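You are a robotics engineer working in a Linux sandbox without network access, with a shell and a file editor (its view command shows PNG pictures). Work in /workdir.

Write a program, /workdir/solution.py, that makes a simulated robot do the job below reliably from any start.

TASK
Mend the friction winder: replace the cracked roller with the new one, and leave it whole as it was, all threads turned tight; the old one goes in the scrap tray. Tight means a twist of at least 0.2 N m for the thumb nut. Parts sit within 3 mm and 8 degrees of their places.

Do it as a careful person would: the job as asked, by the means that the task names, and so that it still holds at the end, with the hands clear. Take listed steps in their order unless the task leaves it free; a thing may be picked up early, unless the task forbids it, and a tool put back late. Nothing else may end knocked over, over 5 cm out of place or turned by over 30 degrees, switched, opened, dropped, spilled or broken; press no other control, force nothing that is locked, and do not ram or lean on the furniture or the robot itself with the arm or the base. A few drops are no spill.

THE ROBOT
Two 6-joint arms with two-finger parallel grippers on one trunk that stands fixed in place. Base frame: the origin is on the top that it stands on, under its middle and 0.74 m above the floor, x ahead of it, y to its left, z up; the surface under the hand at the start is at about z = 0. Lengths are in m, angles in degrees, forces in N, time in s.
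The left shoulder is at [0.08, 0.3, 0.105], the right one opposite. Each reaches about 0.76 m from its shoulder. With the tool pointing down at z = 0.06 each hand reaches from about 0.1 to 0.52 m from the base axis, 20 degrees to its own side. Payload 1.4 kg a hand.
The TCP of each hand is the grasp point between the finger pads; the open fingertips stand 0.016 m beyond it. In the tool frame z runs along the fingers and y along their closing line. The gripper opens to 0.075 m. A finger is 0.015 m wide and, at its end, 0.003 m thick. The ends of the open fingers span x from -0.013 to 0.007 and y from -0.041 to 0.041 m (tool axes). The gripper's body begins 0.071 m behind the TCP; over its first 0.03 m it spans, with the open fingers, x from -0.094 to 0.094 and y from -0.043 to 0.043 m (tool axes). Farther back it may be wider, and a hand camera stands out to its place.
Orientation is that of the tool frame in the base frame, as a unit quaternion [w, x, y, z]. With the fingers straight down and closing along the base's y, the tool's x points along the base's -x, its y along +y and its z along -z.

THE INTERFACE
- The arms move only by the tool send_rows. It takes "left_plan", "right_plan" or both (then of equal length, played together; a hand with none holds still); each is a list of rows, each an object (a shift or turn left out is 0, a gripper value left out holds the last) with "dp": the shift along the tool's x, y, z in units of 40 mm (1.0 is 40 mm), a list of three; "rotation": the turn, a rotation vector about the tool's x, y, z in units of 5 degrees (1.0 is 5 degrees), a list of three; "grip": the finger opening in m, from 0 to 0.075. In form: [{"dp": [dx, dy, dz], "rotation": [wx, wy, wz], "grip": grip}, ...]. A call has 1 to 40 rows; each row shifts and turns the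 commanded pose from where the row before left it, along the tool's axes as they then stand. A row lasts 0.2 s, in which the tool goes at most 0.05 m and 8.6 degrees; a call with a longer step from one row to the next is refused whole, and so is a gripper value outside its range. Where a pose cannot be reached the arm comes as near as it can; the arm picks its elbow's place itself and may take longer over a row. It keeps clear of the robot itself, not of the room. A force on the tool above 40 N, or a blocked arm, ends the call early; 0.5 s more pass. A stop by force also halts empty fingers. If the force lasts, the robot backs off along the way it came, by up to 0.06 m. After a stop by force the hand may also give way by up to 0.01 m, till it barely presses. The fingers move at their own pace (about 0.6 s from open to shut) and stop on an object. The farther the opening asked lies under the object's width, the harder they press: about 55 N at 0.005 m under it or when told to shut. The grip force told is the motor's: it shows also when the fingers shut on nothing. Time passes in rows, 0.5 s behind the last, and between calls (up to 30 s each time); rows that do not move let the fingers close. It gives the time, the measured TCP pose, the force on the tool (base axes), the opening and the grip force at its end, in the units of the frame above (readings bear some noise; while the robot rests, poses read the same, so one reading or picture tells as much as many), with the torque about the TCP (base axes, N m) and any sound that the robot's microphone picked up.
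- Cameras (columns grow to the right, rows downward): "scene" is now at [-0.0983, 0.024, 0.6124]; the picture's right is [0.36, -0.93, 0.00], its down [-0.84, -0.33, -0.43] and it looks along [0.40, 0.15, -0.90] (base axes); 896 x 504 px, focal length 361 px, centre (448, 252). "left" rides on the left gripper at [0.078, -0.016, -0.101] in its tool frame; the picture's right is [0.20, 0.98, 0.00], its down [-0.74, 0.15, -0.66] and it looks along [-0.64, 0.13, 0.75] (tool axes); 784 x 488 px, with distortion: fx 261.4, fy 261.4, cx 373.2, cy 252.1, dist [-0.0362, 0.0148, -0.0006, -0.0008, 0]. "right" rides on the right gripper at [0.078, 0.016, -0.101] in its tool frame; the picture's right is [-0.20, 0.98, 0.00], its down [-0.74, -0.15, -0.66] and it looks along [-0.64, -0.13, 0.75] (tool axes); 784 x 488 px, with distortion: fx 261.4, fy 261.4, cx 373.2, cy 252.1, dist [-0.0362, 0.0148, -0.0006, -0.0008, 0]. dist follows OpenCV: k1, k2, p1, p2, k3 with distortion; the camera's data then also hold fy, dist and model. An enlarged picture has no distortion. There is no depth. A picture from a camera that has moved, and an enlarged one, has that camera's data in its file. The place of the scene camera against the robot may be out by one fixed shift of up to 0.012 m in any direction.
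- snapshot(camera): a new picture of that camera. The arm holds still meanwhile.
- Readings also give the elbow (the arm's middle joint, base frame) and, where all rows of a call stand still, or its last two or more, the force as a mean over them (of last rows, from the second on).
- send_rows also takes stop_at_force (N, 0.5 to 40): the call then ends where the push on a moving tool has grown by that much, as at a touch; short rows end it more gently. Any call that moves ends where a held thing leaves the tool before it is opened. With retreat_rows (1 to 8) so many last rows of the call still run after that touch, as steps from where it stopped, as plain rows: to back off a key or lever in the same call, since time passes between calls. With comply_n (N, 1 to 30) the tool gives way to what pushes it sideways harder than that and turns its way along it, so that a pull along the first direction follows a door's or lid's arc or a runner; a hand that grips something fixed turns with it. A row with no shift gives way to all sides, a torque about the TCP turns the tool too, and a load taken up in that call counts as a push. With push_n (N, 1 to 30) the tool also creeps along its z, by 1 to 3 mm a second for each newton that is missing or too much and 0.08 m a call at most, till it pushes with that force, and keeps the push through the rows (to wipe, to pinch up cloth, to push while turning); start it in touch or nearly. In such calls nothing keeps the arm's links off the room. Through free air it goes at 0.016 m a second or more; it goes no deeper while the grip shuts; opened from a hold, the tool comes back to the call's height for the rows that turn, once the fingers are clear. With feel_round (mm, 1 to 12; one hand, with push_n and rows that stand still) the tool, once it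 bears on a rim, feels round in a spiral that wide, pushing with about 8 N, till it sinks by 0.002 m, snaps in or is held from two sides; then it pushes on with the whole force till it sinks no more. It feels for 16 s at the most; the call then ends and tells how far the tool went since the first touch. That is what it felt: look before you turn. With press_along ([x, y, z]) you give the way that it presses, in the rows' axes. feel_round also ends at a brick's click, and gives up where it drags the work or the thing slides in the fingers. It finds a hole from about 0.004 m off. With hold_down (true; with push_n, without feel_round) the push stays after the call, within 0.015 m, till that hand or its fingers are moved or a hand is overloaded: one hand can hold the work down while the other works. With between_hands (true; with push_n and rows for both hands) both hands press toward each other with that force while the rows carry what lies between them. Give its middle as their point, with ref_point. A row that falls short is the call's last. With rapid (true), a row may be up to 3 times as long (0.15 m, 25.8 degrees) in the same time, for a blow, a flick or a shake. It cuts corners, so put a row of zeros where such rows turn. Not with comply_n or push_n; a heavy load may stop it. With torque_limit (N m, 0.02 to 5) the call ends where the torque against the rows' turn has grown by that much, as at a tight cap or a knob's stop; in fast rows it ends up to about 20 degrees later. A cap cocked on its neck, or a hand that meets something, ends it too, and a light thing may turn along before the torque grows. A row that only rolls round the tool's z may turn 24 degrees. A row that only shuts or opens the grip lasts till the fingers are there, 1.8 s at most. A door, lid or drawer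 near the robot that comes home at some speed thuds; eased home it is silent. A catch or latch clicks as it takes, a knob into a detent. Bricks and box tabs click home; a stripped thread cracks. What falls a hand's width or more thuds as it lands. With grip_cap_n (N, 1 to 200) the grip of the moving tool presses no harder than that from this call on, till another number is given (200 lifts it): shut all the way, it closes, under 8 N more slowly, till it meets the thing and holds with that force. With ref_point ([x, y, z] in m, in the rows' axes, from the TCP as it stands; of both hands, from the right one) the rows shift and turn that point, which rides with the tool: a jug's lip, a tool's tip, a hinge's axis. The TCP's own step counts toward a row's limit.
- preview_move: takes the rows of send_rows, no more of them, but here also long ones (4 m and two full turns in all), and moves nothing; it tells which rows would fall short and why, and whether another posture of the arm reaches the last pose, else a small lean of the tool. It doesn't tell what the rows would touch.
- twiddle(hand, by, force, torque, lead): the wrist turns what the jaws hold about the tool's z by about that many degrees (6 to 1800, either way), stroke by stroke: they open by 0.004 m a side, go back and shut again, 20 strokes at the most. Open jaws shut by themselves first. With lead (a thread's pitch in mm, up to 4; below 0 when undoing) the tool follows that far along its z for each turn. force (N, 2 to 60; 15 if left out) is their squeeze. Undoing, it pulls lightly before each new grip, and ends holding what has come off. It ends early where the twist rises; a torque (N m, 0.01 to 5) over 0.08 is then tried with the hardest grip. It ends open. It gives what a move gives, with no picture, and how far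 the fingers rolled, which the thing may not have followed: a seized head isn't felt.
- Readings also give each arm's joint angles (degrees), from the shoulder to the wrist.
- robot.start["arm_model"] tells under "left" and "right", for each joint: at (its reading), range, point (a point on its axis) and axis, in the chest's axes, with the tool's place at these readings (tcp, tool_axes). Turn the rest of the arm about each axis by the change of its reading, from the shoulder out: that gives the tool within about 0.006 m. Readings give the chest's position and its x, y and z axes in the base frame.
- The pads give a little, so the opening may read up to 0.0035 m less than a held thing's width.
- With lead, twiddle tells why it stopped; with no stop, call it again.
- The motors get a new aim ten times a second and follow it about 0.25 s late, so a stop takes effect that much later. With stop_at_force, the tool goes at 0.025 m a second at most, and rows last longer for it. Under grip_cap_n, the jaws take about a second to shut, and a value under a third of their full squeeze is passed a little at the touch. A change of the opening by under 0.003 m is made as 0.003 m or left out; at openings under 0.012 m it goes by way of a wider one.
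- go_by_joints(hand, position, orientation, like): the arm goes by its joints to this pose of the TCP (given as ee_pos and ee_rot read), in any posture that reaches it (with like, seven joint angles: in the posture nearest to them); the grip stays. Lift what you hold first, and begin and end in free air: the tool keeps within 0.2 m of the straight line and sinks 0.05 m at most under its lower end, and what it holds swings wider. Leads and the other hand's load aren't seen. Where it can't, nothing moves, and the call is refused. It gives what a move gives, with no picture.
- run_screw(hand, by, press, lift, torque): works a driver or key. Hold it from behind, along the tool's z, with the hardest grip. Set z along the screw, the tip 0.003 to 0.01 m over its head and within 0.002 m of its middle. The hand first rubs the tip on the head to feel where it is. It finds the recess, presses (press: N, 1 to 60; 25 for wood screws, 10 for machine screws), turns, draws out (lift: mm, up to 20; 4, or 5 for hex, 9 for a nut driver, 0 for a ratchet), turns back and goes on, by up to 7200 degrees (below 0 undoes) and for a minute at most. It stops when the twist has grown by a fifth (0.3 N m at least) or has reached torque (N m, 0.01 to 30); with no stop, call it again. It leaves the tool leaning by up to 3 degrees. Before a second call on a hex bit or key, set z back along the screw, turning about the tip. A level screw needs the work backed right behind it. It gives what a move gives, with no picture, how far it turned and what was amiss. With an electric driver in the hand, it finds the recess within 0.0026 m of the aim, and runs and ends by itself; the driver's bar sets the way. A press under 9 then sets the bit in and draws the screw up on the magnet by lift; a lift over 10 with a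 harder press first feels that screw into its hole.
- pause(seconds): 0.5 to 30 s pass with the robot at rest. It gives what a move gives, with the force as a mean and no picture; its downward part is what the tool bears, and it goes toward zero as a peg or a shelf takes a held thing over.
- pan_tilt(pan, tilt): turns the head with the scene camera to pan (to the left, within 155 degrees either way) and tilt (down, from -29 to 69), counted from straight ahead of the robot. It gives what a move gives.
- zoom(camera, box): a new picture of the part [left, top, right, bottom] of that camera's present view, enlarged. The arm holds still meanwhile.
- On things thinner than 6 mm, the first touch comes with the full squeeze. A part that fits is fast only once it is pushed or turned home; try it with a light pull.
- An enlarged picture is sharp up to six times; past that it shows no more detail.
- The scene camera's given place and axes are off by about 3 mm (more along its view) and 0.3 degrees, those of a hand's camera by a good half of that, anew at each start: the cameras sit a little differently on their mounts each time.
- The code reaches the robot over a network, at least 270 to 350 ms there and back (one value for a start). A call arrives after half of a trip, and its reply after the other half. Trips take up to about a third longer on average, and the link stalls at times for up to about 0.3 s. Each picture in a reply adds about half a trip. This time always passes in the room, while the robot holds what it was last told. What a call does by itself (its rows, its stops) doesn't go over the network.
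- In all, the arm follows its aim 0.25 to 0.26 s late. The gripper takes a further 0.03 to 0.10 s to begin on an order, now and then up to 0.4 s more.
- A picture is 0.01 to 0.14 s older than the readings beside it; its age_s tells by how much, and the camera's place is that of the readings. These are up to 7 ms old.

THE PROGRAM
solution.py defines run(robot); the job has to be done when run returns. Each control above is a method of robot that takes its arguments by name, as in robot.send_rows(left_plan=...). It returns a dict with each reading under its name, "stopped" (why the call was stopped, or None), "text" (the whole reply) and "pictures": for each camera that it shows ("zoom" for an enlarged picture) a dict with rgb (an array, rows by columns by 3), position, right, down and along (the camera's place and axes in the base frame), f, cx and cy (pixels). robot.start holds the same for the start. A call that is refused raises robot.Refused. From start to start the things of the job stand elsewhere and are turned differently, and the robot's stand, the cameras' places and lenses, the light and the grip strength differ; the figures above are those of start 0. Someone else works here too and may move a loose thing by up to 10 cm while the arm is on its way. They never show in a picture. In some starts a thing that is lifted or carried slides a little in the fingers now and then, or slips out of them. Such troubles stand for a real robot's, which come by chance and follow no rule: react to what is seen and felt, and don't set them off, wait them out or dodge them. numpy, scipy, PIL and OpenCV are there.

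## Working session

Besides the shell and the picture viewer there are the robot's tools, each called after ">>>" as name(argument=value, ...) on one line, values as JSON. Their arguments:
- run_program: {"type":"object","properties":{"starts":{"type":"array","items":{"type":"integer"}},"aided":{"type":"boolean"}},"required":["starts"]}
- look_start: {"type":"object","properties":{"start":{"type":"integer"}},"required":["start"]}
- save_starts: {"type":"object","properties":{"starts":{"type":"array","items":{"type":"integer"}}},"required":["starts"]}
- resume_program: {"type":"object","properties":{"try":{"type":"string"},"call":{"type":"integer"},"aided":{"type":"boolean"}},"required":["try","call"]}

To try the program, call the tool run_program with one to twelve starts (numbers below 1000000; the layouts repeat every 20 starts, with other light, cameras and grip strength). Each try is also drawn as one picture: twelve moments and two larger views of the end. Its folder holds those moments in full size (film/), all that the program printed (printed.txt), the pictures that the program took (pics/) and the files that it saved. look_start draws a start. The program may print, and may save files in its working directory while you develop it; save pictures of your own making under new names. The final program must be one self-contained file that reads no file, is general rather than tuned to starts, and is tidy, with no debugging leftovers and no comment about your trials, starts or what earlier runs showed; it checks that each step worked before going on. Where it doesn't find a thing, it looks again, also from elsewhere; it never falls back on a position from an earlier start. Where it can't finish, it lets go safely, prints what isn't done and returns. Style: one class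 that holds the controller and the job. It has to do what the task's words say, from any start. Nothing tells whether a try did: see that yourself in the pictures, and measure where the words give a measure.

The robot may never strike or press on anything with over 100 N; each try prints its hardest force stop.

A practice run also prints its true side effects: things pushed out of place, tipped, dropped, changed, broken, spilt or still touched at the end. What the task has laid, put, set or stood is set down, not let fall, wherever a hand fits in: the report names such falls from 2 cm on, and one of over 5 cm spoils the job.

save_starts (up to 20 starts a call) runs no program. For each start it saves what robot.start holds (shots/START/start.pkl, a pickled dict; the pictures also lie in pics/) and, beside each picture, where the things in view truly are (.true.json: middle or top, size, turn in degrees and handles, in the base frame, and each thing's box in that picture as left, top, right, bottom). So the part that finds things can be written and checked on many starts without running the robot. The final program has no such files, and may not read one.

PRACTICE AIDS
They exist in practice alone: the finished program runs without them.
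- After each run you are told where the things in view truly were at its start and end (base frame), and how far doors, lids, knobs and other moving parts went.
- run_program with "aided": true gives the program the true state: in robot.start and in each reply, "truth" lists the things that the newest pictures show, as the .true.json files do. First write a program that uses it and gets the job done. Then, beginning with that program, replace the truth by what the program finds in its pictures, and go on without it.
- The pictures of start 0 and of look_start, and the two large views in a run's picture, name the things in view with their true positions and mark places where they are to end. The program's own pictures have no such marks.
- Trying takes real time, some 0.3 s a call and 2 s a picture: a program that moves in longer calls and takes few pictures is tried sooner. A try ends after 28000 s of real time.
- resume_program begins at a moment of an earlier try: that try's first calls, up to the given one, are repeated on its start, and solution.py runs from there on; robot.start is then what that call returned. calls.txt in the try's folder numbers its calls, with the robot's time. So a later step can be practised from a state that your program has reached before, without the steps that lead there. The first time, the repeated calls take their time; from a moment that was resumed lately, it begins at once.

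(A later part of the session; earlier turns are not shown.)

```bash
cd /workdir && cat src/b_parts.py src/d_move.py
```

```text
# ---------------------------------------------------------------- the things

CELL = 2
TABLE = np.stack(np.meshgrid(np.arange(0, 640, CELL), np.arange(-500, 640, CELL), 0.0, indexing="ij"), -1)[:, :, 0]

STUD_Y, SHAFT_Y, PIN_Y = 101.8, 30.0, -43.3
STUD_TOP, SHAFT_TOP, PIN_TOP = 57.2, 65.0, 64.0
BASE = shape(block((-57.6, 57.6), (-119.4, 119.4), (0, 12.4), [12.4]),
             *[turned([(12, 9), (40, 9), (40, 3), (STUD_TOP, 3)], y, [(40, 9)]) for y in (STUD_Y, -STUD_Y)],
             turned([(12, 4), (PIN_TOP, 4)], PIN_Y))
WHEEL = shape(turned([(0, 54.9), (17.3, 54.9), (17.3, 7.9), (51, 7.9)], rings=[(17.3, 54.9), (17.3, 47.8)]))
BAR = shape(block((-15, 15), (-115.8, 115.8), (0, 8), [0, 8]),
            {"rings": [(SHAFT_Y, 8, 8.4), (PIN_Y, 8, 4.2), (STUD_Y, 8, 3.1), (-STUD_Y, 8, 3.1)]})
NUT = shape(turned([(0, 7.9), (4, 7.9), (6, 12.7), (15, 12.7), (16, 11.8)],
                   rings=[(0, 3.25), (0, 7.9), (6, 12.7), (16, 11.8), (16, 3.25)]))
CONE = shape(turned([(0, 34), (3.8, 34), (3.8, 20), (71, 18), (74, 15)], rings=[(3.8, 34), (74, 15)]))
CRANK = shape(turned([(0, 13), (25, 13)], rings=[(0, 13), (25, 12.9)]),
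              block((-6.8, 6.8), (11, 40), (18, 24.6), [24.6]),
              turned([(24.6, 6.9), (50, 6.9), (53, 4)], 34, rings=[(50, 6.9), (53, 4)]))
ROLLER = shape(turned([(0, 16), (2, 18), (20, 18), (22, 16)],
                      rings=[(0, 4.25), (0, 7), (2, 18), (20, 18), (22, 7), (22, 4.25)]))
TRAY_FLOOR = 4.0
# The robot's own posts, as x, y, radius and height: the scene camera's mast and the arms' feet.
POSTS = (0, 0, 60, 50), (-10, 0, 45, 100), (-30, 0, 35, 350), (60, 300, 45, 100), (60, -300, 45, 100)
STAND = np.vstack([place(pose((x, y, z)), skin(turned([(0, radius), (50, radius)])["hulls"][0], 15, 500))
                   for x, y, radius, top in POSTS for z in range(0, top, 50)])
PITCH, THREAD = 1.0, 6.0
TWIST = 0.36
OPENING, PAD = 15.0, 11.0


def hold(contact, width, spins=range(0, 360, 15), tilt=0, rest=(0, 0, 0), top=(0, 0, 1), cost=0.0):
    """A way to take a part: with the fingertips at contact, where it is width wide.

    The hand comes from top and looks along one of the spins, best with this tilt. It sets the part down
    turned by rest. A hold with a high cost is a last resort.
    """
    return SimpleNamespace(contact=contact, width=width, spins=spins, tilt=tilt, rest=pose(turn=rest),
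                           axes=pose(contact, swing((0, 0, 1), top)), cost=cost)


def lying(turns, step=30):
    """The ways in which a part may lie: turned by one of the turns, and then about the vertical."""
    return [upright((0, 0, 0), yaw) @ pose(turn=turn) for turn in turns for yaw in range(0, 360, step)]


def kind(form, seat, peg=0.0, colour=None, holds=(), lies=(), sure=0.6, slant=36):
    """What is known of a part.

    seat is its place on the winder and peg the height that its foot has to clear to come off. It goes on
    only in the first of its holds, within slant of the fingers' line. A good picture shows the share sure of its edges.
    """
    return dict(shape=form, seat=pose(seat), rise=peg - seat[2], colour=colour, holds=holds,
                hold=next(iter(holds), None), lies=lies, sure=sure, slant=slant)


# Colours as tints gives them: the range of red, the range of blue, and how the latter falls as red rises.
PALE, BRASS = ((-0.3, -0.07), (0.15, 0.55), 0), ((-0.24, 0.35), (-1.1, -0.12), 0.75)
ORANGE, RED, TEAL = ((0.3, 0.7), (-0.6, 0), 0), ((0.35, 9), (0.08, 9), 0), ((-9, -0.36), (-9, 0.45), 0)
TRAYS = {"scrap tray": (tray_shape(28), RED), "spares tray": (tray_shape(12), PALE)}
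ON_END = lying([(0, 0, 0), (180, 0, 0)], 360)
BY_FACES = dict(spins=[0, 180], rest=(90, 0, 0), top=(0, 1, 0), cost=10)
ANY_NUT = dict(colour=BRASS, holds=[hold((0, 0, 8.5), 24.5), hold((0, 0, 8), 16, **BY_FACES)],
               lies=ON_END + lying([(52, 0, 0), (90, 0, 0)]), sure=0.45, slant=8)
ANY_ROLLER = dict(holds=[hold((0, 0, 14), 35), hold((0, 0, 11), 22, **BY_FACES)],
                  lies=ON_END[:1] + lying([(90, 0, 0)]) + lying([(30, 0, 0)], 60))
TIPPED = (-34, 0, 0)
KINDS = {"base": kind(BASE, (0, 0, 0)),
         "wheel": kind(WHEEL, (0, SHAFT_Y, 14)),
         "cone": kind(CONE, (0, PIN_Y, 49), PIN_TOP, PALE, [hold((0, 0, z), 37) for z in (45, 25, 62)],
                      ON_END[:1] + lying([(103, 0, 0)])),
         "crank": kind(CRANK, (0, SHAFT_Y, 50), SHAFT_TOP, PALE,
                       [hold((0, 0, 14), 25, [-90], -15, TIPPED), hold((0, 14, 21), 53.5, [0, 180]),
                        hold((0, 34, 41), 13.5, rest=TIPPED)],
                       lying([TIPPED, (0, 90, 0), (0, -90, 0), (147, 0, 0)])),
         "crank-end nut": kind(NUT, (0, STUD_Y, 48), STUD_TOP, **ANY_NUT),
         "cone-end nut": kind(NUT, (0, -STUD_Y, 48), STUD_TOP, **ANY_NUT),
         "bar": kind(BAR, (0, 0, 40), SHAFT_TOP, PALE,
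                     [hold((0, y, z), 29.5, [-90, 90]) for y, z in ((-4, 6.5), (-4, 9), (45, 8), (-45, 8))]
                     + [hold((0, y, 4), 8, [-90, 90], top=(1, 0, 0), cost=10) for y in (-4, 55, -60)],
                     lying([(0, roll, 0) for roll in (0, 28, -28, 80, -80)] + [(10, 0, 0), (-10, 0, 0)], 180),
                     sure=0.85),
         "cracked roller": kind(ROLLER, (0, PIN_Y, 14), PIN_TOP, PALE, **ANY_ROLLER),
         "new roller": kind(ROLLER, (0, PIN_Y, 14), PIN_TOP, ORANGE, **ANY_ROLLER)}
    # ------------------------------------------------------------ moving

    def read(self, reply):
        for name, hand in self.hands.items():
            w, x, y, z = reply[name + "_ee_rot"]
            hand.reading = pose(1000 * np.array(reply[name + "_ee_pos"]),
                                Rotation.from_quat([x, y, z, w]).as_rotvec(degrees=True))
            hand.angles = np.array(reply[name + "_joint angles"])[JOINTS]
            hand.width = 1000 * reply[name + "_gripper_width"]
            hand.push, hand.twist = reply[name + "_ft_force"][2], reply[name + "_wrist_torque"][2]
        self.told = reply["text"]
        return reply

    def send(self, commands, grip=None, **options):
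        """Leads the commanded pose through these poses, one row each. Returns why it stopped early."""
        hand = self.hand
        for done in range(0, len(commands), 40):
            batch = [hand.command] + commands[done:done + 40]
            steps = [twist(inv(before) @ after) for before, after in pairwise(batch)]
            rows = [{"dp": (step[:3] / 40).tolist(), "rotation": (step[3:] / 5).tolist()} for step in steps]
            if grip is not None and done == 0:
                rows[0]["grip"] = float(np.clip(grip, 0, 75)) / 1000
            reply = self.read(self.robot.send_rows(**{hand.name + "_plan": rows}, **options))
            hand.command, hand.aim = batch[-1], hand.aim @ inv(batch[0]) @ batch[-1]
            stopped = reply["stopped"] or ("out of reach" if "out of reach" in self.told else None)
            if stopped:
                hand.command = hand.aim = hand.reading
            if self.held and hand.width < 0.6 * self.held.hold.width:
                part, self.held = self.held, None
                part.pose, part.state = self.true_pose() @ part.in_hand, "lost"
                raise RuntimeError(f"the {part.name} has left the fingers")
            if stopped:
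                return stopped
        return None

    def command_for(self, target):
        """The command that has the tool truly at target."""
        angles = self.angles_for(target)
        if angles is None:
            raise RuntimeError("a pose is out of the arm's reach")
        return self.chain(angles)[0]

    def lines(self, targets, stride):
        """The commands that take the tool along straight lines through these true poses."""
        commands = [self.hand.command]
        for target in targets:
            start = commands[-1]
            change = offset(start, self.command_for(target))
            count = int(np.ceil(max(norm(change[:3]) / stride, norm(change[3:]) / 8.2, 1e-6)))
            commands += [nudged(start, change * i / count) for i in range(1, count + 1)]
        return commands[1:]

    def strain(self, *targets, stride=4.0, **options):
        """Commands the tool through these poses, against whatever holds it back."""
        return self.send(self.lines(targets, stride), **options)

    def move(self, *targets, stride=25.0, **options):
        """Moves through free air."""
        self.arrive(self.strain(*targets, stride=stride, **options))

    def arrive(self, stopped):
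        """Checks a free move. The soft joints end off the robot's aim, so the next command counts from the reading."""
        allowed = 15 * max(1, norm(self.reach(self.hand.reading)) / 380) ** 2
        if stopped or norm(self.lag()[:3]) > allowed or self.hand.push > 16:
            raise RuntimeError(f"the {self.hand.name} hand was held up: {stopped or 'it met something'}")
        self.hand.command = self.hand.reading

    def settle(self, target, within):
        """Repeats a short move till the soft joints have got the tool there."""
        for _ in range(5):
            error = offset(self.true_pose(), target)
            if norm(error[:3] * (1, 1, 0.6)) < within and norm(error[3:]) < within:
                return
            self.move(target, stride=4.0)
        if norm(offset(self.true_pose(), target)[:3]) > within + 3:
            raise RuntimeError(f"something is in the {self.hand.name} hand's way")

    def lag(self):
        """How far the command lies beyond the tool: the joints press with about 0.8 N for each mm of it."""
        return offset(self.hand.reading, self.hand.command)

    def grip(self, width):
        self.send([self.hand.command] * 2, width)

    # ------------------------------------------------------------ planning

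    def reach(self, at):
        """The way over the table from the arm's foot to this pose."""
        return at[:2, 3] - self.hand.points[0, :2]

    def bearing(self, at):
        return np.degrees(np.arctan2(*self.reach(at)[::-1]))

    def obstacles(self, *skipped):
        """The surfaces of all that the hand must keep off, ready for distance queries."""
        return cKDTree(np.vstack([self.walls, STAND] + [
            place(part.pose, part.shape.fine_cloud) for part in self.parts.values()
            if part.state != "lost" and not any(part is other for other in (self.held, *skipped))]))

    @staticmethod
    def gap(obstacles, points):
        return min(30.0, obstacles.query(points, distance_upper_bound=30)[0].min())

    def ease(self, tool, hold, obstacles, rise):
        """How well the hand fits in at this pose and can go up from it: just about at SNUG, freely at 1."""
        points = place(tool, gripper_shape(round(hold.width + OPENING)).cloud)
        merit = min(1, self.gap(obstacles, points) / 10, 1 + (points[:, 2].min() - 0.4) / 3)
        for height in (0, rise):
            merit = min(merit, self.room(raised(tool, height)) / 5) if merit > SNUG else merit
        return merit

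    def lifted(self, tool, height):
        """The tool's pose at this height: leant outward, or else righted or moved out, as far as the arm needs."""
        out = np.r_[self.reach(tool), 0] / norm(self.reach(tool))
        righting = swing(tool[:3, 2], (0, 0, -1))
        for shift, share, angle in product((0, 30, 60), (0, 0.5, 1), range(0, 60, 5)):
            tried = nudged(raised(nudged(tool, np.r_[shift * out, share * righting]), height - tool[2, 3]),
                           np.r_[0, 0, 0, angle * np.cross(out, (0, 0, 1))])
            if self.room(tried) > 2:
                return tried
        raise RuntimeError(f"a place is out of the {self.hand.name} arm's reach")

    def route(self, start, target, height, bulge):
        """The tool's poses from over start to over target at this height, bulging ahead, away from the robot."""
        ends = [self.angles_for(self.lifted(end, height)) for end in (start, target)]
        count = 1 + int(max(np.abs(ends[1] - ends[0]).max() / 7.5, norm(offset(start, target)[:2]) / 16))
        return [pose((bulge * min(6 * share, 1, 6 - 6 * share), 0, 0))
                @ self.pose_at(ends[0] + share * (ends[1] - ends[0]), self.hand.errors)
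                for share in np.linspace(0, 1, count + 1)]

    def travel(self, target, grip=None):
        """Goes up, across and down to target, by the shortest way that clears everything.

        If the fingers are to close to grip, they do so on the way; if to open, at its end.
        """
        start, obstacles, width = self.true_pose(), self.obstacles(), min(self.hand.width, grip or np.inf)
        points = gripper_shape(round(width)).cloud
        if self.held:
            points = np.vstack([points, place(self.held.in_hand, self.held.shape.cloud)])
        best = 3.0, None
        for rise, bulge in sorted(product(range(0, 170, 8), (0, 30, 60)), key=sum):
            path = self.route(start, target, max(start[2, 3], target[2, 3]) + rise, bulge)
            swept = np.vstack([place(tool, points) for tool in path])
            clear = min(self.gap(obstacles, swept), swept[:, 2].min())
            if clear > best[0] + 1 and all(self.room(tool) > 0.5 for tool in path):
                best = clear, path
            if best[0] >= 11:
                break
        if best[1] is None:
            raise RuntimeError("there is no clear way for the hand")
        self.move(*best[1], target, stride=30.0, grip=grip if grip == width else None)
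        if grip and grip > width + 3:
            self.grip(grip)

    def withdraw(self):
        """Takes the hand up and out to its own side, clear of the work and of the scene camera's view."""
        side = np.sign(self.hand.points[0, 1])
        self.move(self.lifted(self.true_pose(), self.true_pose()[2, 3] + 45))
        self.travel(self.lifted(downward((*(self.hand.points[0, :2] + (60, 230 * side)), 0), 75 * side), 170))
```

```bash
cd /workdir && cat src/c_ctl.py src/e_see.py
```

```text
JOINTS = [0, 1, 3, 4, 5, 6]
# An arm's errors: its joints' zeros, its stand against the winder, its tool, and its joints' passing play.
ERROR_SPREAD = np.r_[[1.5, 1.5, 1.5, 3, 3, 3], [12, 12, 10, 0.8, 0.8, 1],
                     [1.5, 1.5, 1.5, 0.3, 0.3, 0.3], [0.1, 0.1, 0.1, 0.2, 0.2, 0.2]]
CREEP = np.r_[np.zeros(6), [0.15, 0.15, 0, 0, 0, 0.02], np.zeros(12)]
SIGHT_SPREAD = np.array([0.1, 0.1, 0.1, 0.06, 0.06, 0.06])
# The robot steers these two balls round the hand away from the axis of the arm's foot.
HAND_BALLS, BALL_RADII, FOOT_HEIGHT = [(101, -23, -84), (-25, -2, -44)], (72, 136), 96
SNUG = 0.12


class Mender:
    def __init__(self, robot):
        self.robot = robot
        self.hands = {name: self.new_hand(name) for name in ("left", "right")}
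        self.hand = self.hands["left"]
        self.read(robot.start)
        for hand in self.hands.values():
            hand.command = hand.aim = hand.reading
        self.parts = {name: SimpleNamespace(**known, name=name, pose=known["seat"], state="seated")
                      for name, known in KINDS.items()}
        vars(self.parts["new roller"]).update(pose=np.eye(4), state="lost")
        for name, (form, colour) in TRAYS.items():
            self.parts[name] = SimpleNamespace(shape=form, colour=colour, pose=np.eye(4), state="lost")
        self.tray = self.parts["scrap tray"]
        self.held = None
        self.winder = np.eye(4)
        self.head = self.head_error = np.eye(4)
        self.walls = np.zeros((0, 3))
        self.bare, self.field = np.zeros(TABLE.shape[:2]), np.ones(TABLE.shape[:2], bool)
        self.bound_for, self.failed, self.upset = np.eye(4), [], False

    # ------------------------------------------------------------ the arms' model

    def new_hand(self, name):
        start = self.robot.start
        model, chest = start["arm_model"][name], 1000 * np.array(start["chest position"])
        axes = np.array(model["axis"])[JOINTS]
        tool = frame(model["tool_axes"], chest + 1000 * np.array(model["tcp"]))
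        camera = self.camera_pose(start["pictures"][name])
        mount = inv(frame(model["tool_axes"], 1000 * np.array(start[name + "_ee_pos"]))) @ camera
        return SimpleNamespace(
            name=name, zero=np.array(model["at"])[JOINTS], limits=np.array(model["range"])[JOINTS].T,
            points=chest + 1000 * np.array(model["point"])[JOINTS], axes=axes / norm(axes, axis=1)[:, None],
            tool=tool, stated_mount=mount, mount=mount, errors=np.zeros(24),
            doubt=np.diag(ERROR_SPREAD ** 2), seen_at=np.zeros(6))

    @staticmethod
    def camera_pose(picture):
        return frame([picture["right"], picture["down"], picture["along"]], 1000 * np.array(picture["position"]))

    def chain(self, angles):
        """The tool's pose at these joint angles, and how it moves with each of them."""
        hand, matrix, points, axes = self.hand, np.eye(4), [], []
        for point, axis, angle in zip(hand.points, hand.axes, angles - hand.zero):
            points.append(place(matrix, point))
            axes.append(matrix[:3, :3] @ axis)
            joint = pose(turn=axis * angle)
            joint[:3, 3] = point - joint[:3, :3] @ point
            matrix = matrix @ joint
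        matrix = matrix @ hand.tool
        return matrix, np.c_[np.radians(np.cross(axes, matrix[:3, 3] - np.array(points))), axes].T

    def solve(self, target, guess=None):
        """The joint angles that put the model's tool at target."""
        if guess is None:
            bearing = self.bearing(target)
            roll = wrapped(heading(target) - bearing)
            guess = np.array([bearing * self.hand.axes[0, 2], 5, 105, 70, 90, roll * self.hand.axes[5, 2]])
        angles = np.array(guess, float)
        for _ in range(30):
            matrix, slopes = self.chain(angles)
            error = offset(matrix, target)
            if norm(error) < 0.01:
                return angles
            step = np.linalg.solve(slopes.T @ slopes + 1e-4 * np.eye(6), slopes.T @ error)
            angles += step * min(1.0, 20 / np.abs(step).max())
        return None

    def true_pose(self, reading=None):
        """Where the tool truly is when it reads so."""
        angles = self.solve(self.hand.reading if reading is None else reading, self.hand.angles)
        return self.pose_at(angles, self.hand.errors)

    def pose_at(self, angles, errors):
        return (pose(errors[6:9], errors[9:12]) @ self.chain(angles + errors[:6] + errors[18:])[0]
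                @ pose(errors[12:15], errors[15:18]))

    def angles_for(self, target):
        """The joint readings at which the tool is truly at target, or None."""
        errors = self.hand.errors
        angles = self.solve(inv(pose(errors[6:9], errors[9:12])) @ target @ inv(pose(errors[12:15], errors[15:18])))
        return None if angles is None else angles - errors[:6] - errors[18:]

    def room(self, target):
        """How far, with the tool at target, the joints stay off their ends and the hand off the arm's foot."""
        angles = self.angles_for(target)
        if angles is None:
            return -90.0
        balls = place(self.chain(angles)[0], HAND_BALLS) - (*self.hand.points[0, :2], FOOT_HEIGHT)
        balls[:, 2] = balls[:, 2].clip(0)
        low, high = self.hand.limits
        return min(*(angles - low), *(high - angles), *(norm(balls, axis=1) - BALL_RADII))

    def learn(self, reading, seen):
        """Updates the arm's errors (a Kalman step) from a true tool pose that the hand's camera gave."""
        hand = self.hand
        angles = self.solve(reading, hand.angles)
        kept = np.r_[np.ones(18), np.full(6, np.exp(-0.2 - np.abs(angles - hand.seen_at).max() / 30))]
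        prior = errors = hand.errors * kept
        doubt = hand.doubt * np.outer(kept, kept) + np.diag(ERROR_SPREAD ** 2 * (1 - kept ** 2) + CREEP ** 2)
        for _ in range(3):
            expected = self.pose_at(angles, errors)
            slopes = np.array([offset(expected, self.pose_at(angles, tried)) / 0.01
                               for tried in errors + 0.01 * np.eye(24)]).T
            gain = doubt @ slopes.T @ inv(slopes @ doubt @ slopes.T + np.diag(SIGHT_SPREAD ** 2))
            errors = prior + gain @ (offset(expected, seen) + slopes @ (errors - prior))
        hand.errors, hand.doubt, hand.seen_at = errors, doubt - gain @ slopes @ doubt, angles

    # ------------------------------------------------------------ seeing

    def picture(self, camera, points=None, margin=10, least=200):
        """A picture without distortion, enlarged to show these world points."""
        whole = self.robot.start["pictures"][camera]
        size = np.array(whole["rgb"].shape[1::-1])
        low, high = 0 * size, size
        if points is not None:
            at = self.head_error @ self.head if camera == "scene" else self.true_pose() @ self.hand.mount
            lens = SimpleNamespace(pose=at, f=whole["f"], centre=(whole["cx"], whole["cy"]))
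            spots = np.clip(pixels(lens, points), 0, size)
            half = np.minimum(np.maximum(np.ptp(spots, axis=0) / 2 + margin, size * least / size[0] / 2), size / 2)
            middle = np.clip((spots.min(0) + spots.max(0)) / 2, half, size - half)
            low, high = middle - half, middle + half
        shot = self.robot.zoom(camera=camera, box=[int(value) for value in (*low, *high)])["pictures"]["zoom"]
        view = SimpleNamespace(size=shot["rgb"].shape[1::-1], f=shot["f"], centre=np.array([shot["cx"], shot["cy"]]),
                               smooth=cv2.GaussianBlur(shot["rgb"].astype(np.float32), (0, 0), 0.8), maps={})
        if camera == "scene":
            self.head = self.camera_pose(shot)
            view.pose, view.gripper = self.head_error @ self.head, []
        else:
            view.reading = self.camera_pose(shot) @ inv(self.hand.stated_mount)
            self.put_camera(view, self.true_pose(view.reading))
        return view

    def put_camera(self, view, tool):
        """Sets the hand's pose in one of its pictures, and with it that of what it holds."""
        view.tool, view.pose = tool, tool @ self.hand.mount
        view.gripper = [SimpleNamespace(shape=gripper_shape(round(self.hand.width)), pose=tool, margin=-0.8)]
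        if self.held:
            self.held.pose = tool @ self.held.in_hand

    def hiding(self, view, things):
        """All else that may hide the things in a picture."""
        return view.gripper + [part for part in self.parts.values()
                               if part.state != "lost" and not any(part is thing for thing in things)]

    def find_fingers(self):
        """Measures where the hand's camera sits against the fingers."""
        hand, form = self.hand, gripper_shape(self.hand.width)
        view = self.picture(hand.name, place(self.true_pose(), np.vstack(form.hulls[0:4:2])), 35)
        fit = search(view, [SimpleNamespace(shape=form, pose=view.tool)], [], view.tool,
                     np.array([2.5, 2.5, 2.5, 0.1, 0.1, 0.1]), draws=2000)
        if fit.score > 0.4:
            hand.mount = inv(pose(fit.change[:3], fit.change[3:])) @ hand.mount
        return fit.score > 0.4

    def take_bearings(self, rough=False):
        """Looks at the winder with the hand's camera and corrects the arm's model by it."""
        fixed = [part for part in self.parts.values() if part.state == "seated"]
        view = self.picture(self.hand.name, np.vstack([place(part.pose, part.shape.corners) for part in fixed]),
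                            40 if rough else 8, 330)
        others = self.hiding(view, fixed)
        if rough:
            fit = search(view, fixed, others, view.tool, np.array([9, 9, 7, 3, 3, 3.0]), blur=9, draws=30000)
        else:
            fit = align(view, fixed, others, view.tool, np.array([2, 2, 2, 0.7, 0.7, 0.7]))
            if fit.score < 0.6:
                fit = search(view, fixed, others, view.tool, np.array([4, 4, 3, 1, 1, 1.5]))
        if fit.score > 0.5 and fit.count > 350 and (rough or norm(fit.change[:3]) < 8):
            self.put_camera(view, inv(fit.motion) @ view.tool)
            self.learn(view.reading, view.tool)
            return True
        return False

    def check_winder(self):
        if not self.take_bearings():
            raise RuntimeError("the winder isn't where it was")

    def locate(self, part, spread=(4, 4, 1.5, 1, 1, 3)):
        """Looks for a part with the hand's camera near where it is expected."""
        view = self.picture(self.hand.name, place(part.pose, part.shape.corners), 45)
        pivot = pose(place(part.pose, part.shape.middle))
        fit = search(view, [part], self.hiding(view, [part]), pivot, np.array(spread, float), draws=4000)
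        if fit.score > part.sure:
            part.pose = fit.motion @ part.pose
        return fit.score > part.sure

    def check_grasp(self):
        """Measures how the held part sits in the fingers."""
        part = self.held
        view = self.picture(self.hand.name, place(self.true_pose() @ part.in_hand, part.shape.corners), 25, 260)
        others, pivot = self.hiding(view, [part]), view.tool @ pose((0, 0, PAD))
        fit = align(view, [part], others, pivot, np.array([1.2, 0.8, 0.8, 0.7, 1.2, 0.7]))
        if fit.score < max(0.75, part.sure):
            wider = search(view, [part], others, pivot, np.array([max(4, part.shape.span / 18), 1, 4, 1.5, 8, 1.5]))
            fit = wider if wider.score > fit.score + 0.08 else fit
        if fit.score > 0.4:
            part.pose = fit.motion @ part.pose
            part.in_hand = inv(view.tool) @ part.pose

    def survey(self):
        """Finds the winder, the scrap tray and the bare table with the scene camera."""
        found = None
        for pan, tilt in ((20, 55), (0, 62), (35, 48), (-20, 55)):
            self.read(self.robot.pan_tilt(pan=pan, tilt=tilt))
            if found is None and (found := self.find_winder("scene")) is not None:
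                self.head_error = self.winder @ inv(found) @ self.head_error
            if found is not None and self.find_tray(self.tray, view := self.picture("scene")):
                break
        else:
            raise RuntimeError("the winder and the scrap tray weren't both found")
        red, blue, green = np.abs(tints(view))
        taken = cv2.morphologyEx(1 - ((red < 0.09) & (blue < 0.15) & (green < 0.5)).astype(np.uint8),
                                 cv2.MORPH_OPEN, np.ones((3, 3)))
        self.bare = CELL * cv2.distanceTransform(np.pad(1 - taken, 1), cv2.DIST_L2, 5)[1:-1, 1:-1]
        labels = cv2.connectedComponents(taken * (TABLE[..., 0] > self.winder[0, 3] + 80) * np.isfinite(red))[1]
        tall = np.isin(labels, labels[-1][labels[-1] > 0]).astype(np.uint8)
        rim = TABLE[tall > cv2.erode(tall, np.ones((3, 3)))][::3]
        self.walls = np.vstack([rim + (0, 0, height) for height in range(0, 200, 10)])
        reach = norm(TABLE[..., :2] - self.hand.points[0, :2], axis=2)
        self.field = (cv2.dilate(tall, np.ones((15, 41))) == 0) & (reach < 640) & (cKDTree(STAND).query(TABLE)[0] > 50)

    def find_winder(self, camera):
        """Finds the winder by its teal plate and fits all of it to an enlarged picture. Returns that pose or None."""
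        for patch in patches(showing(TEAL, self.picture(camera), 12), 50, 4000)[:3]:
            unseen = max(BASE.span - patch.sides[1], 0) / 2
            view = self.picture(camera, place(patch.pose, BASE.corners * (1.25 + unseen / 120)))
            fits = []
            for shift, turn in product((-unseen, 0, unseen) if unseen > 8 else [0], (0, 180)):
                guess = patch.pose @ upright((0, shift, 0), turn)
                things = [SimpleNamespace(shape=part.shape, pose=guess @ KINDS[name]["seat"])
                          for name, part in self.parts.items() if part.state == "seated"]
                fit = search(view, things, view.gripper, guess, np.array([6, 8, 7, 0.3, 0.3, 3]), keep=3)
                fits.append((fit.score, fit.motion @ guess))
            score, found = max(fits, key=first)
            if score > 0.6:
                self.put_winder(upright((*found[:2, 3], 0), heading(found)))
                return found
        return None

    def put_winder(self, at):
        """Notes where the winder stands, and with it the seats and all that is on them."""
        self.winder = at
        for name, known in KINDS.items():
            part, seat = self.parts[name], at @ known["seat"]
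            if self.on_peg(part):
                part.pose = seat @ inv(part.seat) @ part.pose
            part.seat = seat

    def find_tray(self, tray, view):
        """Finds a tray by its colour and size; of several such, the one nearest to the camera."""
        found = [patch.pose for patch in patches(showing(tray.colour, view, tray.shape.middle[2] + 2), 30, 4000)
                 if 85 < patch.sides[0] < 135 and 105 < patch.sides[1] < 155 and self.field[cells(patch.pose[:3, 3])]]
        if found:
            tray.pose, tray.state = min(found, key=lambda at: norm(offset(at, view.pose)[:2])), "loose"
        return bool(found)

    @staticmethod
    def on_peg(part):
        """Whether the part is somewhere on its stud, pin or shaft."""
        x, y, z = part.pose[:3, 3] - part.seat[:3, 3]
        return np.hypot(x, y) < 6 and -5 < z < max(part.rise, 1)

    def colour_of(self, part, view):
        """The cells of the TABLE grid toward which a picture shows the part's colour, known things left out."""
        mask = self.field & showing(part.colour, view)
        alike = [other for other in self.hiding(view, [part]) if getattr(other, "colour", PALE) == part.colour]
        mask[mask] = ~hidden(alike, view.pose[:3, 3], TABLE[mask])
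        return mask

    @staticmethod
    def sightings(part, mask, near):
        """The poses of the patches of about the part's size, the nearest first."""
        likely = [patch.pose for patch in patches(mask, 12, 100) if 0.4 < patch.sides[1] / part.shape.span < 2.5]
        return sorted(likely, key=lambda at: norm(offset(at, near)[:2]))

    def identify(self, part, view, mask, seen):
        """Fits each way of lying to the part whose colour shows toward seen. Returns the best merit, score and pose."""
        eye, form = view.pose[:3, 3], part.shape
        ray, heights = (eye - seen[:3, 3]) / eye[2], np.arange(70.0)
        known = [other for other in self.parts.values() if other.state != "lost" and other is not part]
        floor = heights[hidden(known, eye, seen[:3, 3] + np.outer(heights, ray))].max(initial=0)
        aside, turn = np.clip(form.span / 8, 4, 12), min(12, 800 / form.span)
        fits = []
        for way in part.lies:
            guess = upright((0, 0, 0), heading(seen)) @ way
            middle = place(guess, form.middle)
            centre = seen[:3, 3] + (floor + middle[2] - place(guess, form.corners)[:, 2].min()) * ray
            thing = SimpleNamespace(shape=form, pose=pose(centre - middle) @ guess)
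            flat = pose(centre), (aside, aside, 3, 1, 1, turn), 0.0
            askew = pose(centre, swing((0, 0, 1), ray)), (aside, aside, 14, turn, turn, turn), 0.05
            for pivot, spread, handicap in (flat, askew):
                fit = search(view, [thing], view.gripper, pivot, np.array(spread), blur=9, draws=6000, keep=2)
                found = SimpleNamespace(shape=form, pose=fit.motion @ thing.pose)
                if fit.count > 40 and place(found.pose, form.corners)[:, 2].min() > -8:
                    fits.append((fit.score + standing_out(mask, eye, found) / 2 - handicap, fit.score, found.pose))
        return max(fits, key=first, default=(0, 0, None))

    def look_over(self, at, height):
        """A picture of this place from about this height, or from as near as the hand gets."""
        ahead, obstacles = upright((*self.hand.points[0, :2], 0), max(-70, self.bearing(at))), self.obstacles()
        reach = np.clip(norm(self.reach(at)) + 30 - 0.47 * height, 180, 380)
        tools = [self.lifted(ahead @ upright((0, 0, 0), aside) @ downward((reach - back, 0, 0), 0), height + up)
                 for aside, up, back in product((0, 15, -15), (0, 40), (0, 30, 60))]
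        try:
            self.travel(max(tools, key=lambda tool: self.gap(obstacles, place(tool, gripper_shape(75).cloud))), 75)
        except RuntimeError:
            self.get_free()
        self.take_bearings()
        view = self.picture(self.hand.name)
        self.find_tray(self.parts["spares tray"], view)
        return view

    def spot(self, part, near):
        """Looks closely at a place where the part may be, and finds out how it lies."""
        mask = self.colour_of(part, self.look_over(near, 100 + part.shape.span / 2.5))
        for at in self.sightings(part, mask, near)[:1]:
            around = 0.8 * part.shape.span * np.array(list(product((-1, 1), (-1, 1), [0])))
            merit, score, found = self.identify(part, self.picture(self.hand.name, at[:3, 3] + around), mask, at)
            if merit > 0.75 or score > 0.68:
                part.pose, part.state, part.sure = found, "loose", min(part.sure, score - 0.15)
                return True
        return False

    def seek(self, part):
        """Looks for a lost part: on its peg if it was over it, then where it was last, then from other places."""
        last = part.pose
        if norm(offset(last, part.seat)[:2]) < 12:
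            part.pose = part.seat
            if self.locate(part, (1, 1, 5, 1, 1, 3)):
                part.state = "loose"
                return
        round_about = [upright(self.hand.points[0], bearing) @ pose((330, 0, 0)) for bearing in (15, -35, -70, 45)]
        for at in [last, None] + round_about:
            if at is None:
                self.withdraw()
            view = self.picture("scene") if at is None else self.look_over(at, 190)
            if any(self.spot(part, seen) for seen in self.sightings(part, self.colour_of(part, view), last)[:3]):
                if norm(offset(last, part.pose)[:3]) < 8:
                    part.state = "found again"
                return
        raise RuntimeError(f"the {part.name} wasn't found")
```

```bash
cd /workdir && cat src/z_dev.py dev/z3.py dev/o7.py dev/off.py dev/mk.sh; ls runs/042_start9 | head -20
```

```text
# ======== development only
import pickle, os, time, traceback
np.set_printoptions(precision=2, suppress=True, linewidth=220)
class Counter:
    def __init__(s, robot): s._r = robot; s.n = 0; s.start = robot.start; s.Refused = robot.Refused; s.truth = robot.start.get('truth'); s.last = None
    def __getattr__(s, name):
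        f = getattr(s._r, name)
        def g(**kw):
            r = f(**kw); s.n += 1; s.last = r
            if r.get('truth'): s.truth = r['truth']
            return r
        return g
LOG = []
def _wrap(name):
    f = globals()[name]
    def g(view, *a, **k):
        _wrap.depth += 1
        try: r = f(view, *a, **k)
        finally: _wrap.depth -= 1
        if _wrap.depth == 0: LOG.append((name[0], getattr(view, 'index', -1), r))
        return r
    globals()[name] = g
_wrap.depth = 0; _wrap('align'); _wrap('search')
TRUE = {'cone': 'yarn cone', 'crank': 'winder crank', 'crank-end nut': 'thumb nut', 'cone-end nut': 'thumb nut', 'bar': 'bridge bar', 'base': 'winder base', 'wheel': 'drive wheel'}
def say(*a):
    with open('log.txt', 'a') as f: print(*a, file=f)
class Dev(Mender):
    def __init__(s, robot):
        s.views = []; s.depth = 0
        super().__init__(Counter(robot))
    def picture(s, camera, *a, **k):
        v = super().picture(camera, *a, **k); v.index = len(s.views)
        cv2.imwrite('v%03d.png' % v.index, s.robot.last['pictures']['zoom']['rgb'][:, :, ::-1])
        d = {k: x for k, x in vars(v).items() if k not in ('smooth', 'gripper', 'maps')}
        s.views.append(dict(d, camera=camera, call=s.robot.n, width=s.hand.width, mount=s.hand.mount, angles=s.hand.angles, truth=s.robot.truth, held=s.held and s.held.name, winder=s.winder,
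                            parts={n: (p.state, p.pose, getattr(p, 'in_hand', None)) for n, p in s.parts.items()}))
        return v
    def dump(s): pickle.dump(s.views, open('views.pkl', 'wb'))
    def checkpoint(s, name):
        st = {k: v for k, v in vars(s).items() if k not in ('robot', 'views')}
        st['parts'] = {n: SimpleNamespace(**{k: x for k, x in vars(p).items() if k != 'shape'}) for n, p in s.parts.items()}; st['held'] = s.held and s.held.name
        pickle.dump((st, {k: v for k, v in s.robot.start.items()}, s.robot.n), open('cp_%s.pkl' % name.replace(' ', '_'), 'wb')); say('CHECKPOINT', name, s.robot.n); s.dump()
    @classmethod
    def restore(cls, robot, path):
        st, start, n = pickle.load(open(path, 'rb')); s = cls.__new__(cls); vars(s).update(st); s.views = []
        for k, p in s.parts.items():
            if k in KINDS: vars(p).update({**KINDS[k], 'seat': s.winder @ KINDS[k]['seat']})
            else: p.shape, p.colour = TRAYS[k]
        s.parts.setdefault('spares tray', SimpleNamespace(shape=TRAYS['spares tray'][0], colour=PALE, pose=np.eye(4), state='lost')); s.failed = []; s.upset = False; s.bound_for = np.eye(4)
        s.held = s.held and s.parts[s.held]; s.tray = s.parts['scrap tray']
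        s.robot = Counter(robot); s.robot.start = start; s.robot.n = n
        return s
    def things(s):
        t = s.robot.truth or []; return t['things'] if isinstance(t, dict) else t
    def true(s, name):
        return [(np.array(o['centre']) * 1000, o['yaw'], o['tilt']) for o in s.things() if o['name'] == TRUE.get(name, name)]
    def against(s, part):
        """estimate minus truth, both against the winder"""
        b = s.true('base'); t = s.true(part.name)
        if b: s.last_base = b
        b = getattr(s, 'last_base', None)
        if not (b and t): return ''
        W = upright((*b[0][0][:2], 0), b[0][1] + 90); c = part.shape.corners; mid = place(inv(s.winder) @ part.pose, (c.min(0) + c.max(0)) / 2)
        e = min(t, key=lambda o: norm(place(inv(W), o[0]) - mid))
        return 'est %s lean %.1f err %s true tilt %s' % (mid.round(1), lean(part.pose), (mid - place(inv(W), e[0])).round(1), e[2])
    def extra(s):
        return [l for l in s.told.split('\n') if not l.startswith(('clock', 'left_', 'right_', 'chest', 'head', 'left joints allow', 'right joints allow'))] or ''
    def send(s, commands, grip=None, **k):
        try: return super().send(commands, grip, **k)
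        finally:
            h = s.hand; t = inv(s.winder) @ s.true_pose(); r = s.robot.last
            say('      . %d t%.0f n%d' % (s.robot.n, r['clock'], len(commands)), t[:3, 3].round(1), 'y%.1f l%.1f' % (heading(t), 180 - lean(t)), 'lag', s.lag().round(1), 'Fz %.0f Tz %.2f w%.1f' % (r[h.name + '_ft_force'][2], h.twist, h.width), s.extra())
def _trace(name):
    f = getattr(Mender, name)
    def g(s, *a, **k):
        names = [x.name for x in a if hasattr(x, 'name')]; del LOG[:]; looks = name in ('take_bearings', 'locate', 'check_grasp', 'find_fingers', 'find_winder', 'find_tray')
        if not looks: say(' ' * s.depth + name, *names)
        s.depth += 1; t0 = time.time()
        try: r = f(s, *a, **k)
        except RuntimeError as e:
            if not getattr(e, 'said', 0): say('MISHAP', e); e.said = 1
            raise
        finally: s.depth -= 1
        if name == 'identify':
            p = a[0]; sc = np.array([x.score for _, _, x in LOG]).reshape(-1, 2); k = np.argsort(-sc.max(1))[:4]
            if r[2] is not None: say(' ' * s.depth + '-> v%d merit %.2f score %.2f' % (a[1].index, r[0], r[1]), ['%d(l%.0f) %.2f/%.2f' % (i, lean(p.lies[i]), *sc[i]) for i in k], s.against(SimpleNamespace(name=p.name, shape=p.shape, pose=r[2])), '%.0fs' % (time.time() - t0))
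            s.views[-1].update(what=(name, p.name), seen=a[3], best=r, base=getattr(s, 'last_base', None))
        if looks:
            part = s.held if name == 'check_grasp' else a[0] if name in ('locate', 'spot') else None
            say(' ' * s.depth + name, *names, r if isinstance(r, bool) else '', *['%s v%d %.2f n%d %s' % (n, i, x.score, x.count, x.change.round(1)) for n, i, x in LOG], s.against(part) if part else '')
            if s.views: s.views[-1]['fits'] = [(n, x) for n, i, x in LOG]; s.views[-1]['what'] = (name, part and part.name)
        return r
    setattr(Dev, name, g)
for _n in ('take_bearings locate check_grasp find_fingers find_winder survey reach_for draw_off unscrew screw_on tighten park scrap set_down put_on fit lower comes_off recover seek spot press_home fetch identify feel line_up get_oriented').split():
    if hasattr(Mender, _n): _trace(_n)
def _tray(s, tray, view):
    r = Mender.find_tray(s, tray, view); say(' ' * s.depth + 'find_tray', tray is s.tray, r, 'v%d' % view.index, tray.pose[:2, 3].round(), round(heading(tray.pose))); return r
Dev.find_tray = _tray
# practice only: opens the fingers during a carry, to try the recovery
_strain = Mender.strain
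def _falling(s, *targets, stride=4.0, **options):
    if getattr(s, 'armed', 0) and s.held and stride == 30.0:
        s.armed = 0; cmds = s.lines(targets, stride); k = int(s.rng.integers(2, max(3, len(cmds) - 4))) if s.rng.random() < 0.65 else 3
        k = min(k, len(cmds) - 1); s.send(cmds[:k])
        say('INJECT', s.held.name, place(inv(s.winder), s.true_pose()[:3, 3]).round(0))
        s.send((cmds[k:k + 3] + cmds[-1:] * 2)[:3], s.held.hold.width + 12)
        s.send([s.hand.command] * 3); s.strain(s.lifted(s.true_pose(), s.true_pose()[2, 3] + 25), stride=12.); s.send([s.hand.command] * 2, 0)
        return 'not dropped'
    return _strain(s, *targets, stride=stride, **options)
Dev.strain = _falling
SEED = 1; OFF = 0.15; ON = 1.0
def run(robot):
    m = Dev(robot); persist = m.persist; n = [0]
    m.rng = np.random.default_rng(int(robot.start['pictures']['scene']['rgb'].sum()) % 100000 + SEED)
    def noting(step, *a, **k):
        m.armed = armed = bool(a) and m.rng.random() < (OFF if step == m.park else ON)
        try: persist(step, *a, **k)
        except RuntimeError:
            if a: say('RESULT FAILED', 'off' if step == m.park else 'on', a[0].name); m.checkpoint('fail_' + a[0].name)
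            raise
        if armed: say('RESULT ok', 'off' if step == m.park else 'on', a[0].name)
        m.checkpoint('%02d' % n[0]); n[0] += 1
    Dev.persist = lambda s, *a, **k: noting(*a, **k)
    global print
    real = print; print = lambda *a, **k: None if str(a[0]).startswith('Mishap') else real(*a, **k)
    try: m.mend()
    except Exception: say(traceback.format_exc()); real(traceback.format_exc()[-300:])
    finally: m.dump()
import sys; sys.path.insert(0,'dev')
from off import *
for run,name in [a.split(':') for a in sys.argv[1:]]:
    m=load(run,'fail_'+name.replace(' ','_')); p=m.parts[name]; m.failed=[]
    print('=====',run,name,p.state,p.pose[:3,3].round(0),'lean %.0f'%lean(p.pose),'reach %.0f bearing %.0f'%(norm(m.reach(p.pose)),m.bearing(p.pose)), 'axis',p.pose[:3,2])
    trees={n:cKDTree(place(q.pose,q.shape.cloud)) for n,q in m.parts.items() if q.state!='lost' and q is not p}; trees['walls']=cKDTree(m.walls); trees['stand']=cKDTree(STAND)
    out=[]
    for cost,hold,g in m.grasps(p):
        tool=p.pose@g; pts=place(tool,gripper_shape(round(hold.width+OPENING)).cloud)
        gaps={n:m.gap(t,pts) for n,t in trees.items()}; k=min(gaps,key=gaps.get)
        r=(m.room(tool),m.room(raised(tool,15))); a=m.angles_for(tool)
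        out.append((min(gaps[k]/10,1+(pts[:,2].min()-.5)/3,min(r)/5),'cost %.2f w%.0f reach %.0f head %.0f lean %.0f gap %s %.1f z %.1f room %.1f %.1f %s'%(cost,hold.width,norm(m.reach(tool)),heading(tool),180-lean(tool),k,gaps[k],pts[:,2].min(),*r,None if a is None else a.round())))
    print(len(out))
    for o in sorted(out,key=first)[::-1][:7]: print('%.2f'%o[0],o[1])
from core import *
class R: start={}; Refused=Exception
def load(run,cp): return Dev.restore(R,f'/workdir/runs/{run}/cp_{cp}.pkl')
def views(run): return pickle.load(open(f'/workdir/runs/{run}/views.pkl','rb'))
def view_of(run,V,i):
    d=V[i]; rgb=cv2.imread(f'/workdir/runs/{run}/v{i:03d}.png')[:,:,::-1]
    v=SimpleNamespace(**d); v.rgb=rgb; v.maps={}; v.smooth=cv2.GaussianBlur(rgb.astype(np.float32),(0,0),0.8)
    v.gripper=[] if d['camera']=='scene' else [SimpleNamespace(shape=gripper_shape(round(d['width'])),pose=d['tool'],margin=-0.8)]
    return v
#!/bin/bash
cd /workdir; cat src/[a-y]_*.py src/z_dev.py dev/$1.py > solution.py; cat src/[a-y]_*.py src/z_dev.py > dev/core.py; python3 -m py_compile solution.py
calls.txt
cp_00.pkl
cp_01.pkl
cp_02.pkl
cp_03.pkl
cp_04.pkl
cp_05.pkl
cp_06.pkl
cp_07.pkl
cp_08.pkl
cp_09.pkl
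cp_10.pkl
cp_11.pkl
cp_12.pkl
cp_fail_crank.pkl
film
film.png
log.txt
pics
printed.txt
```

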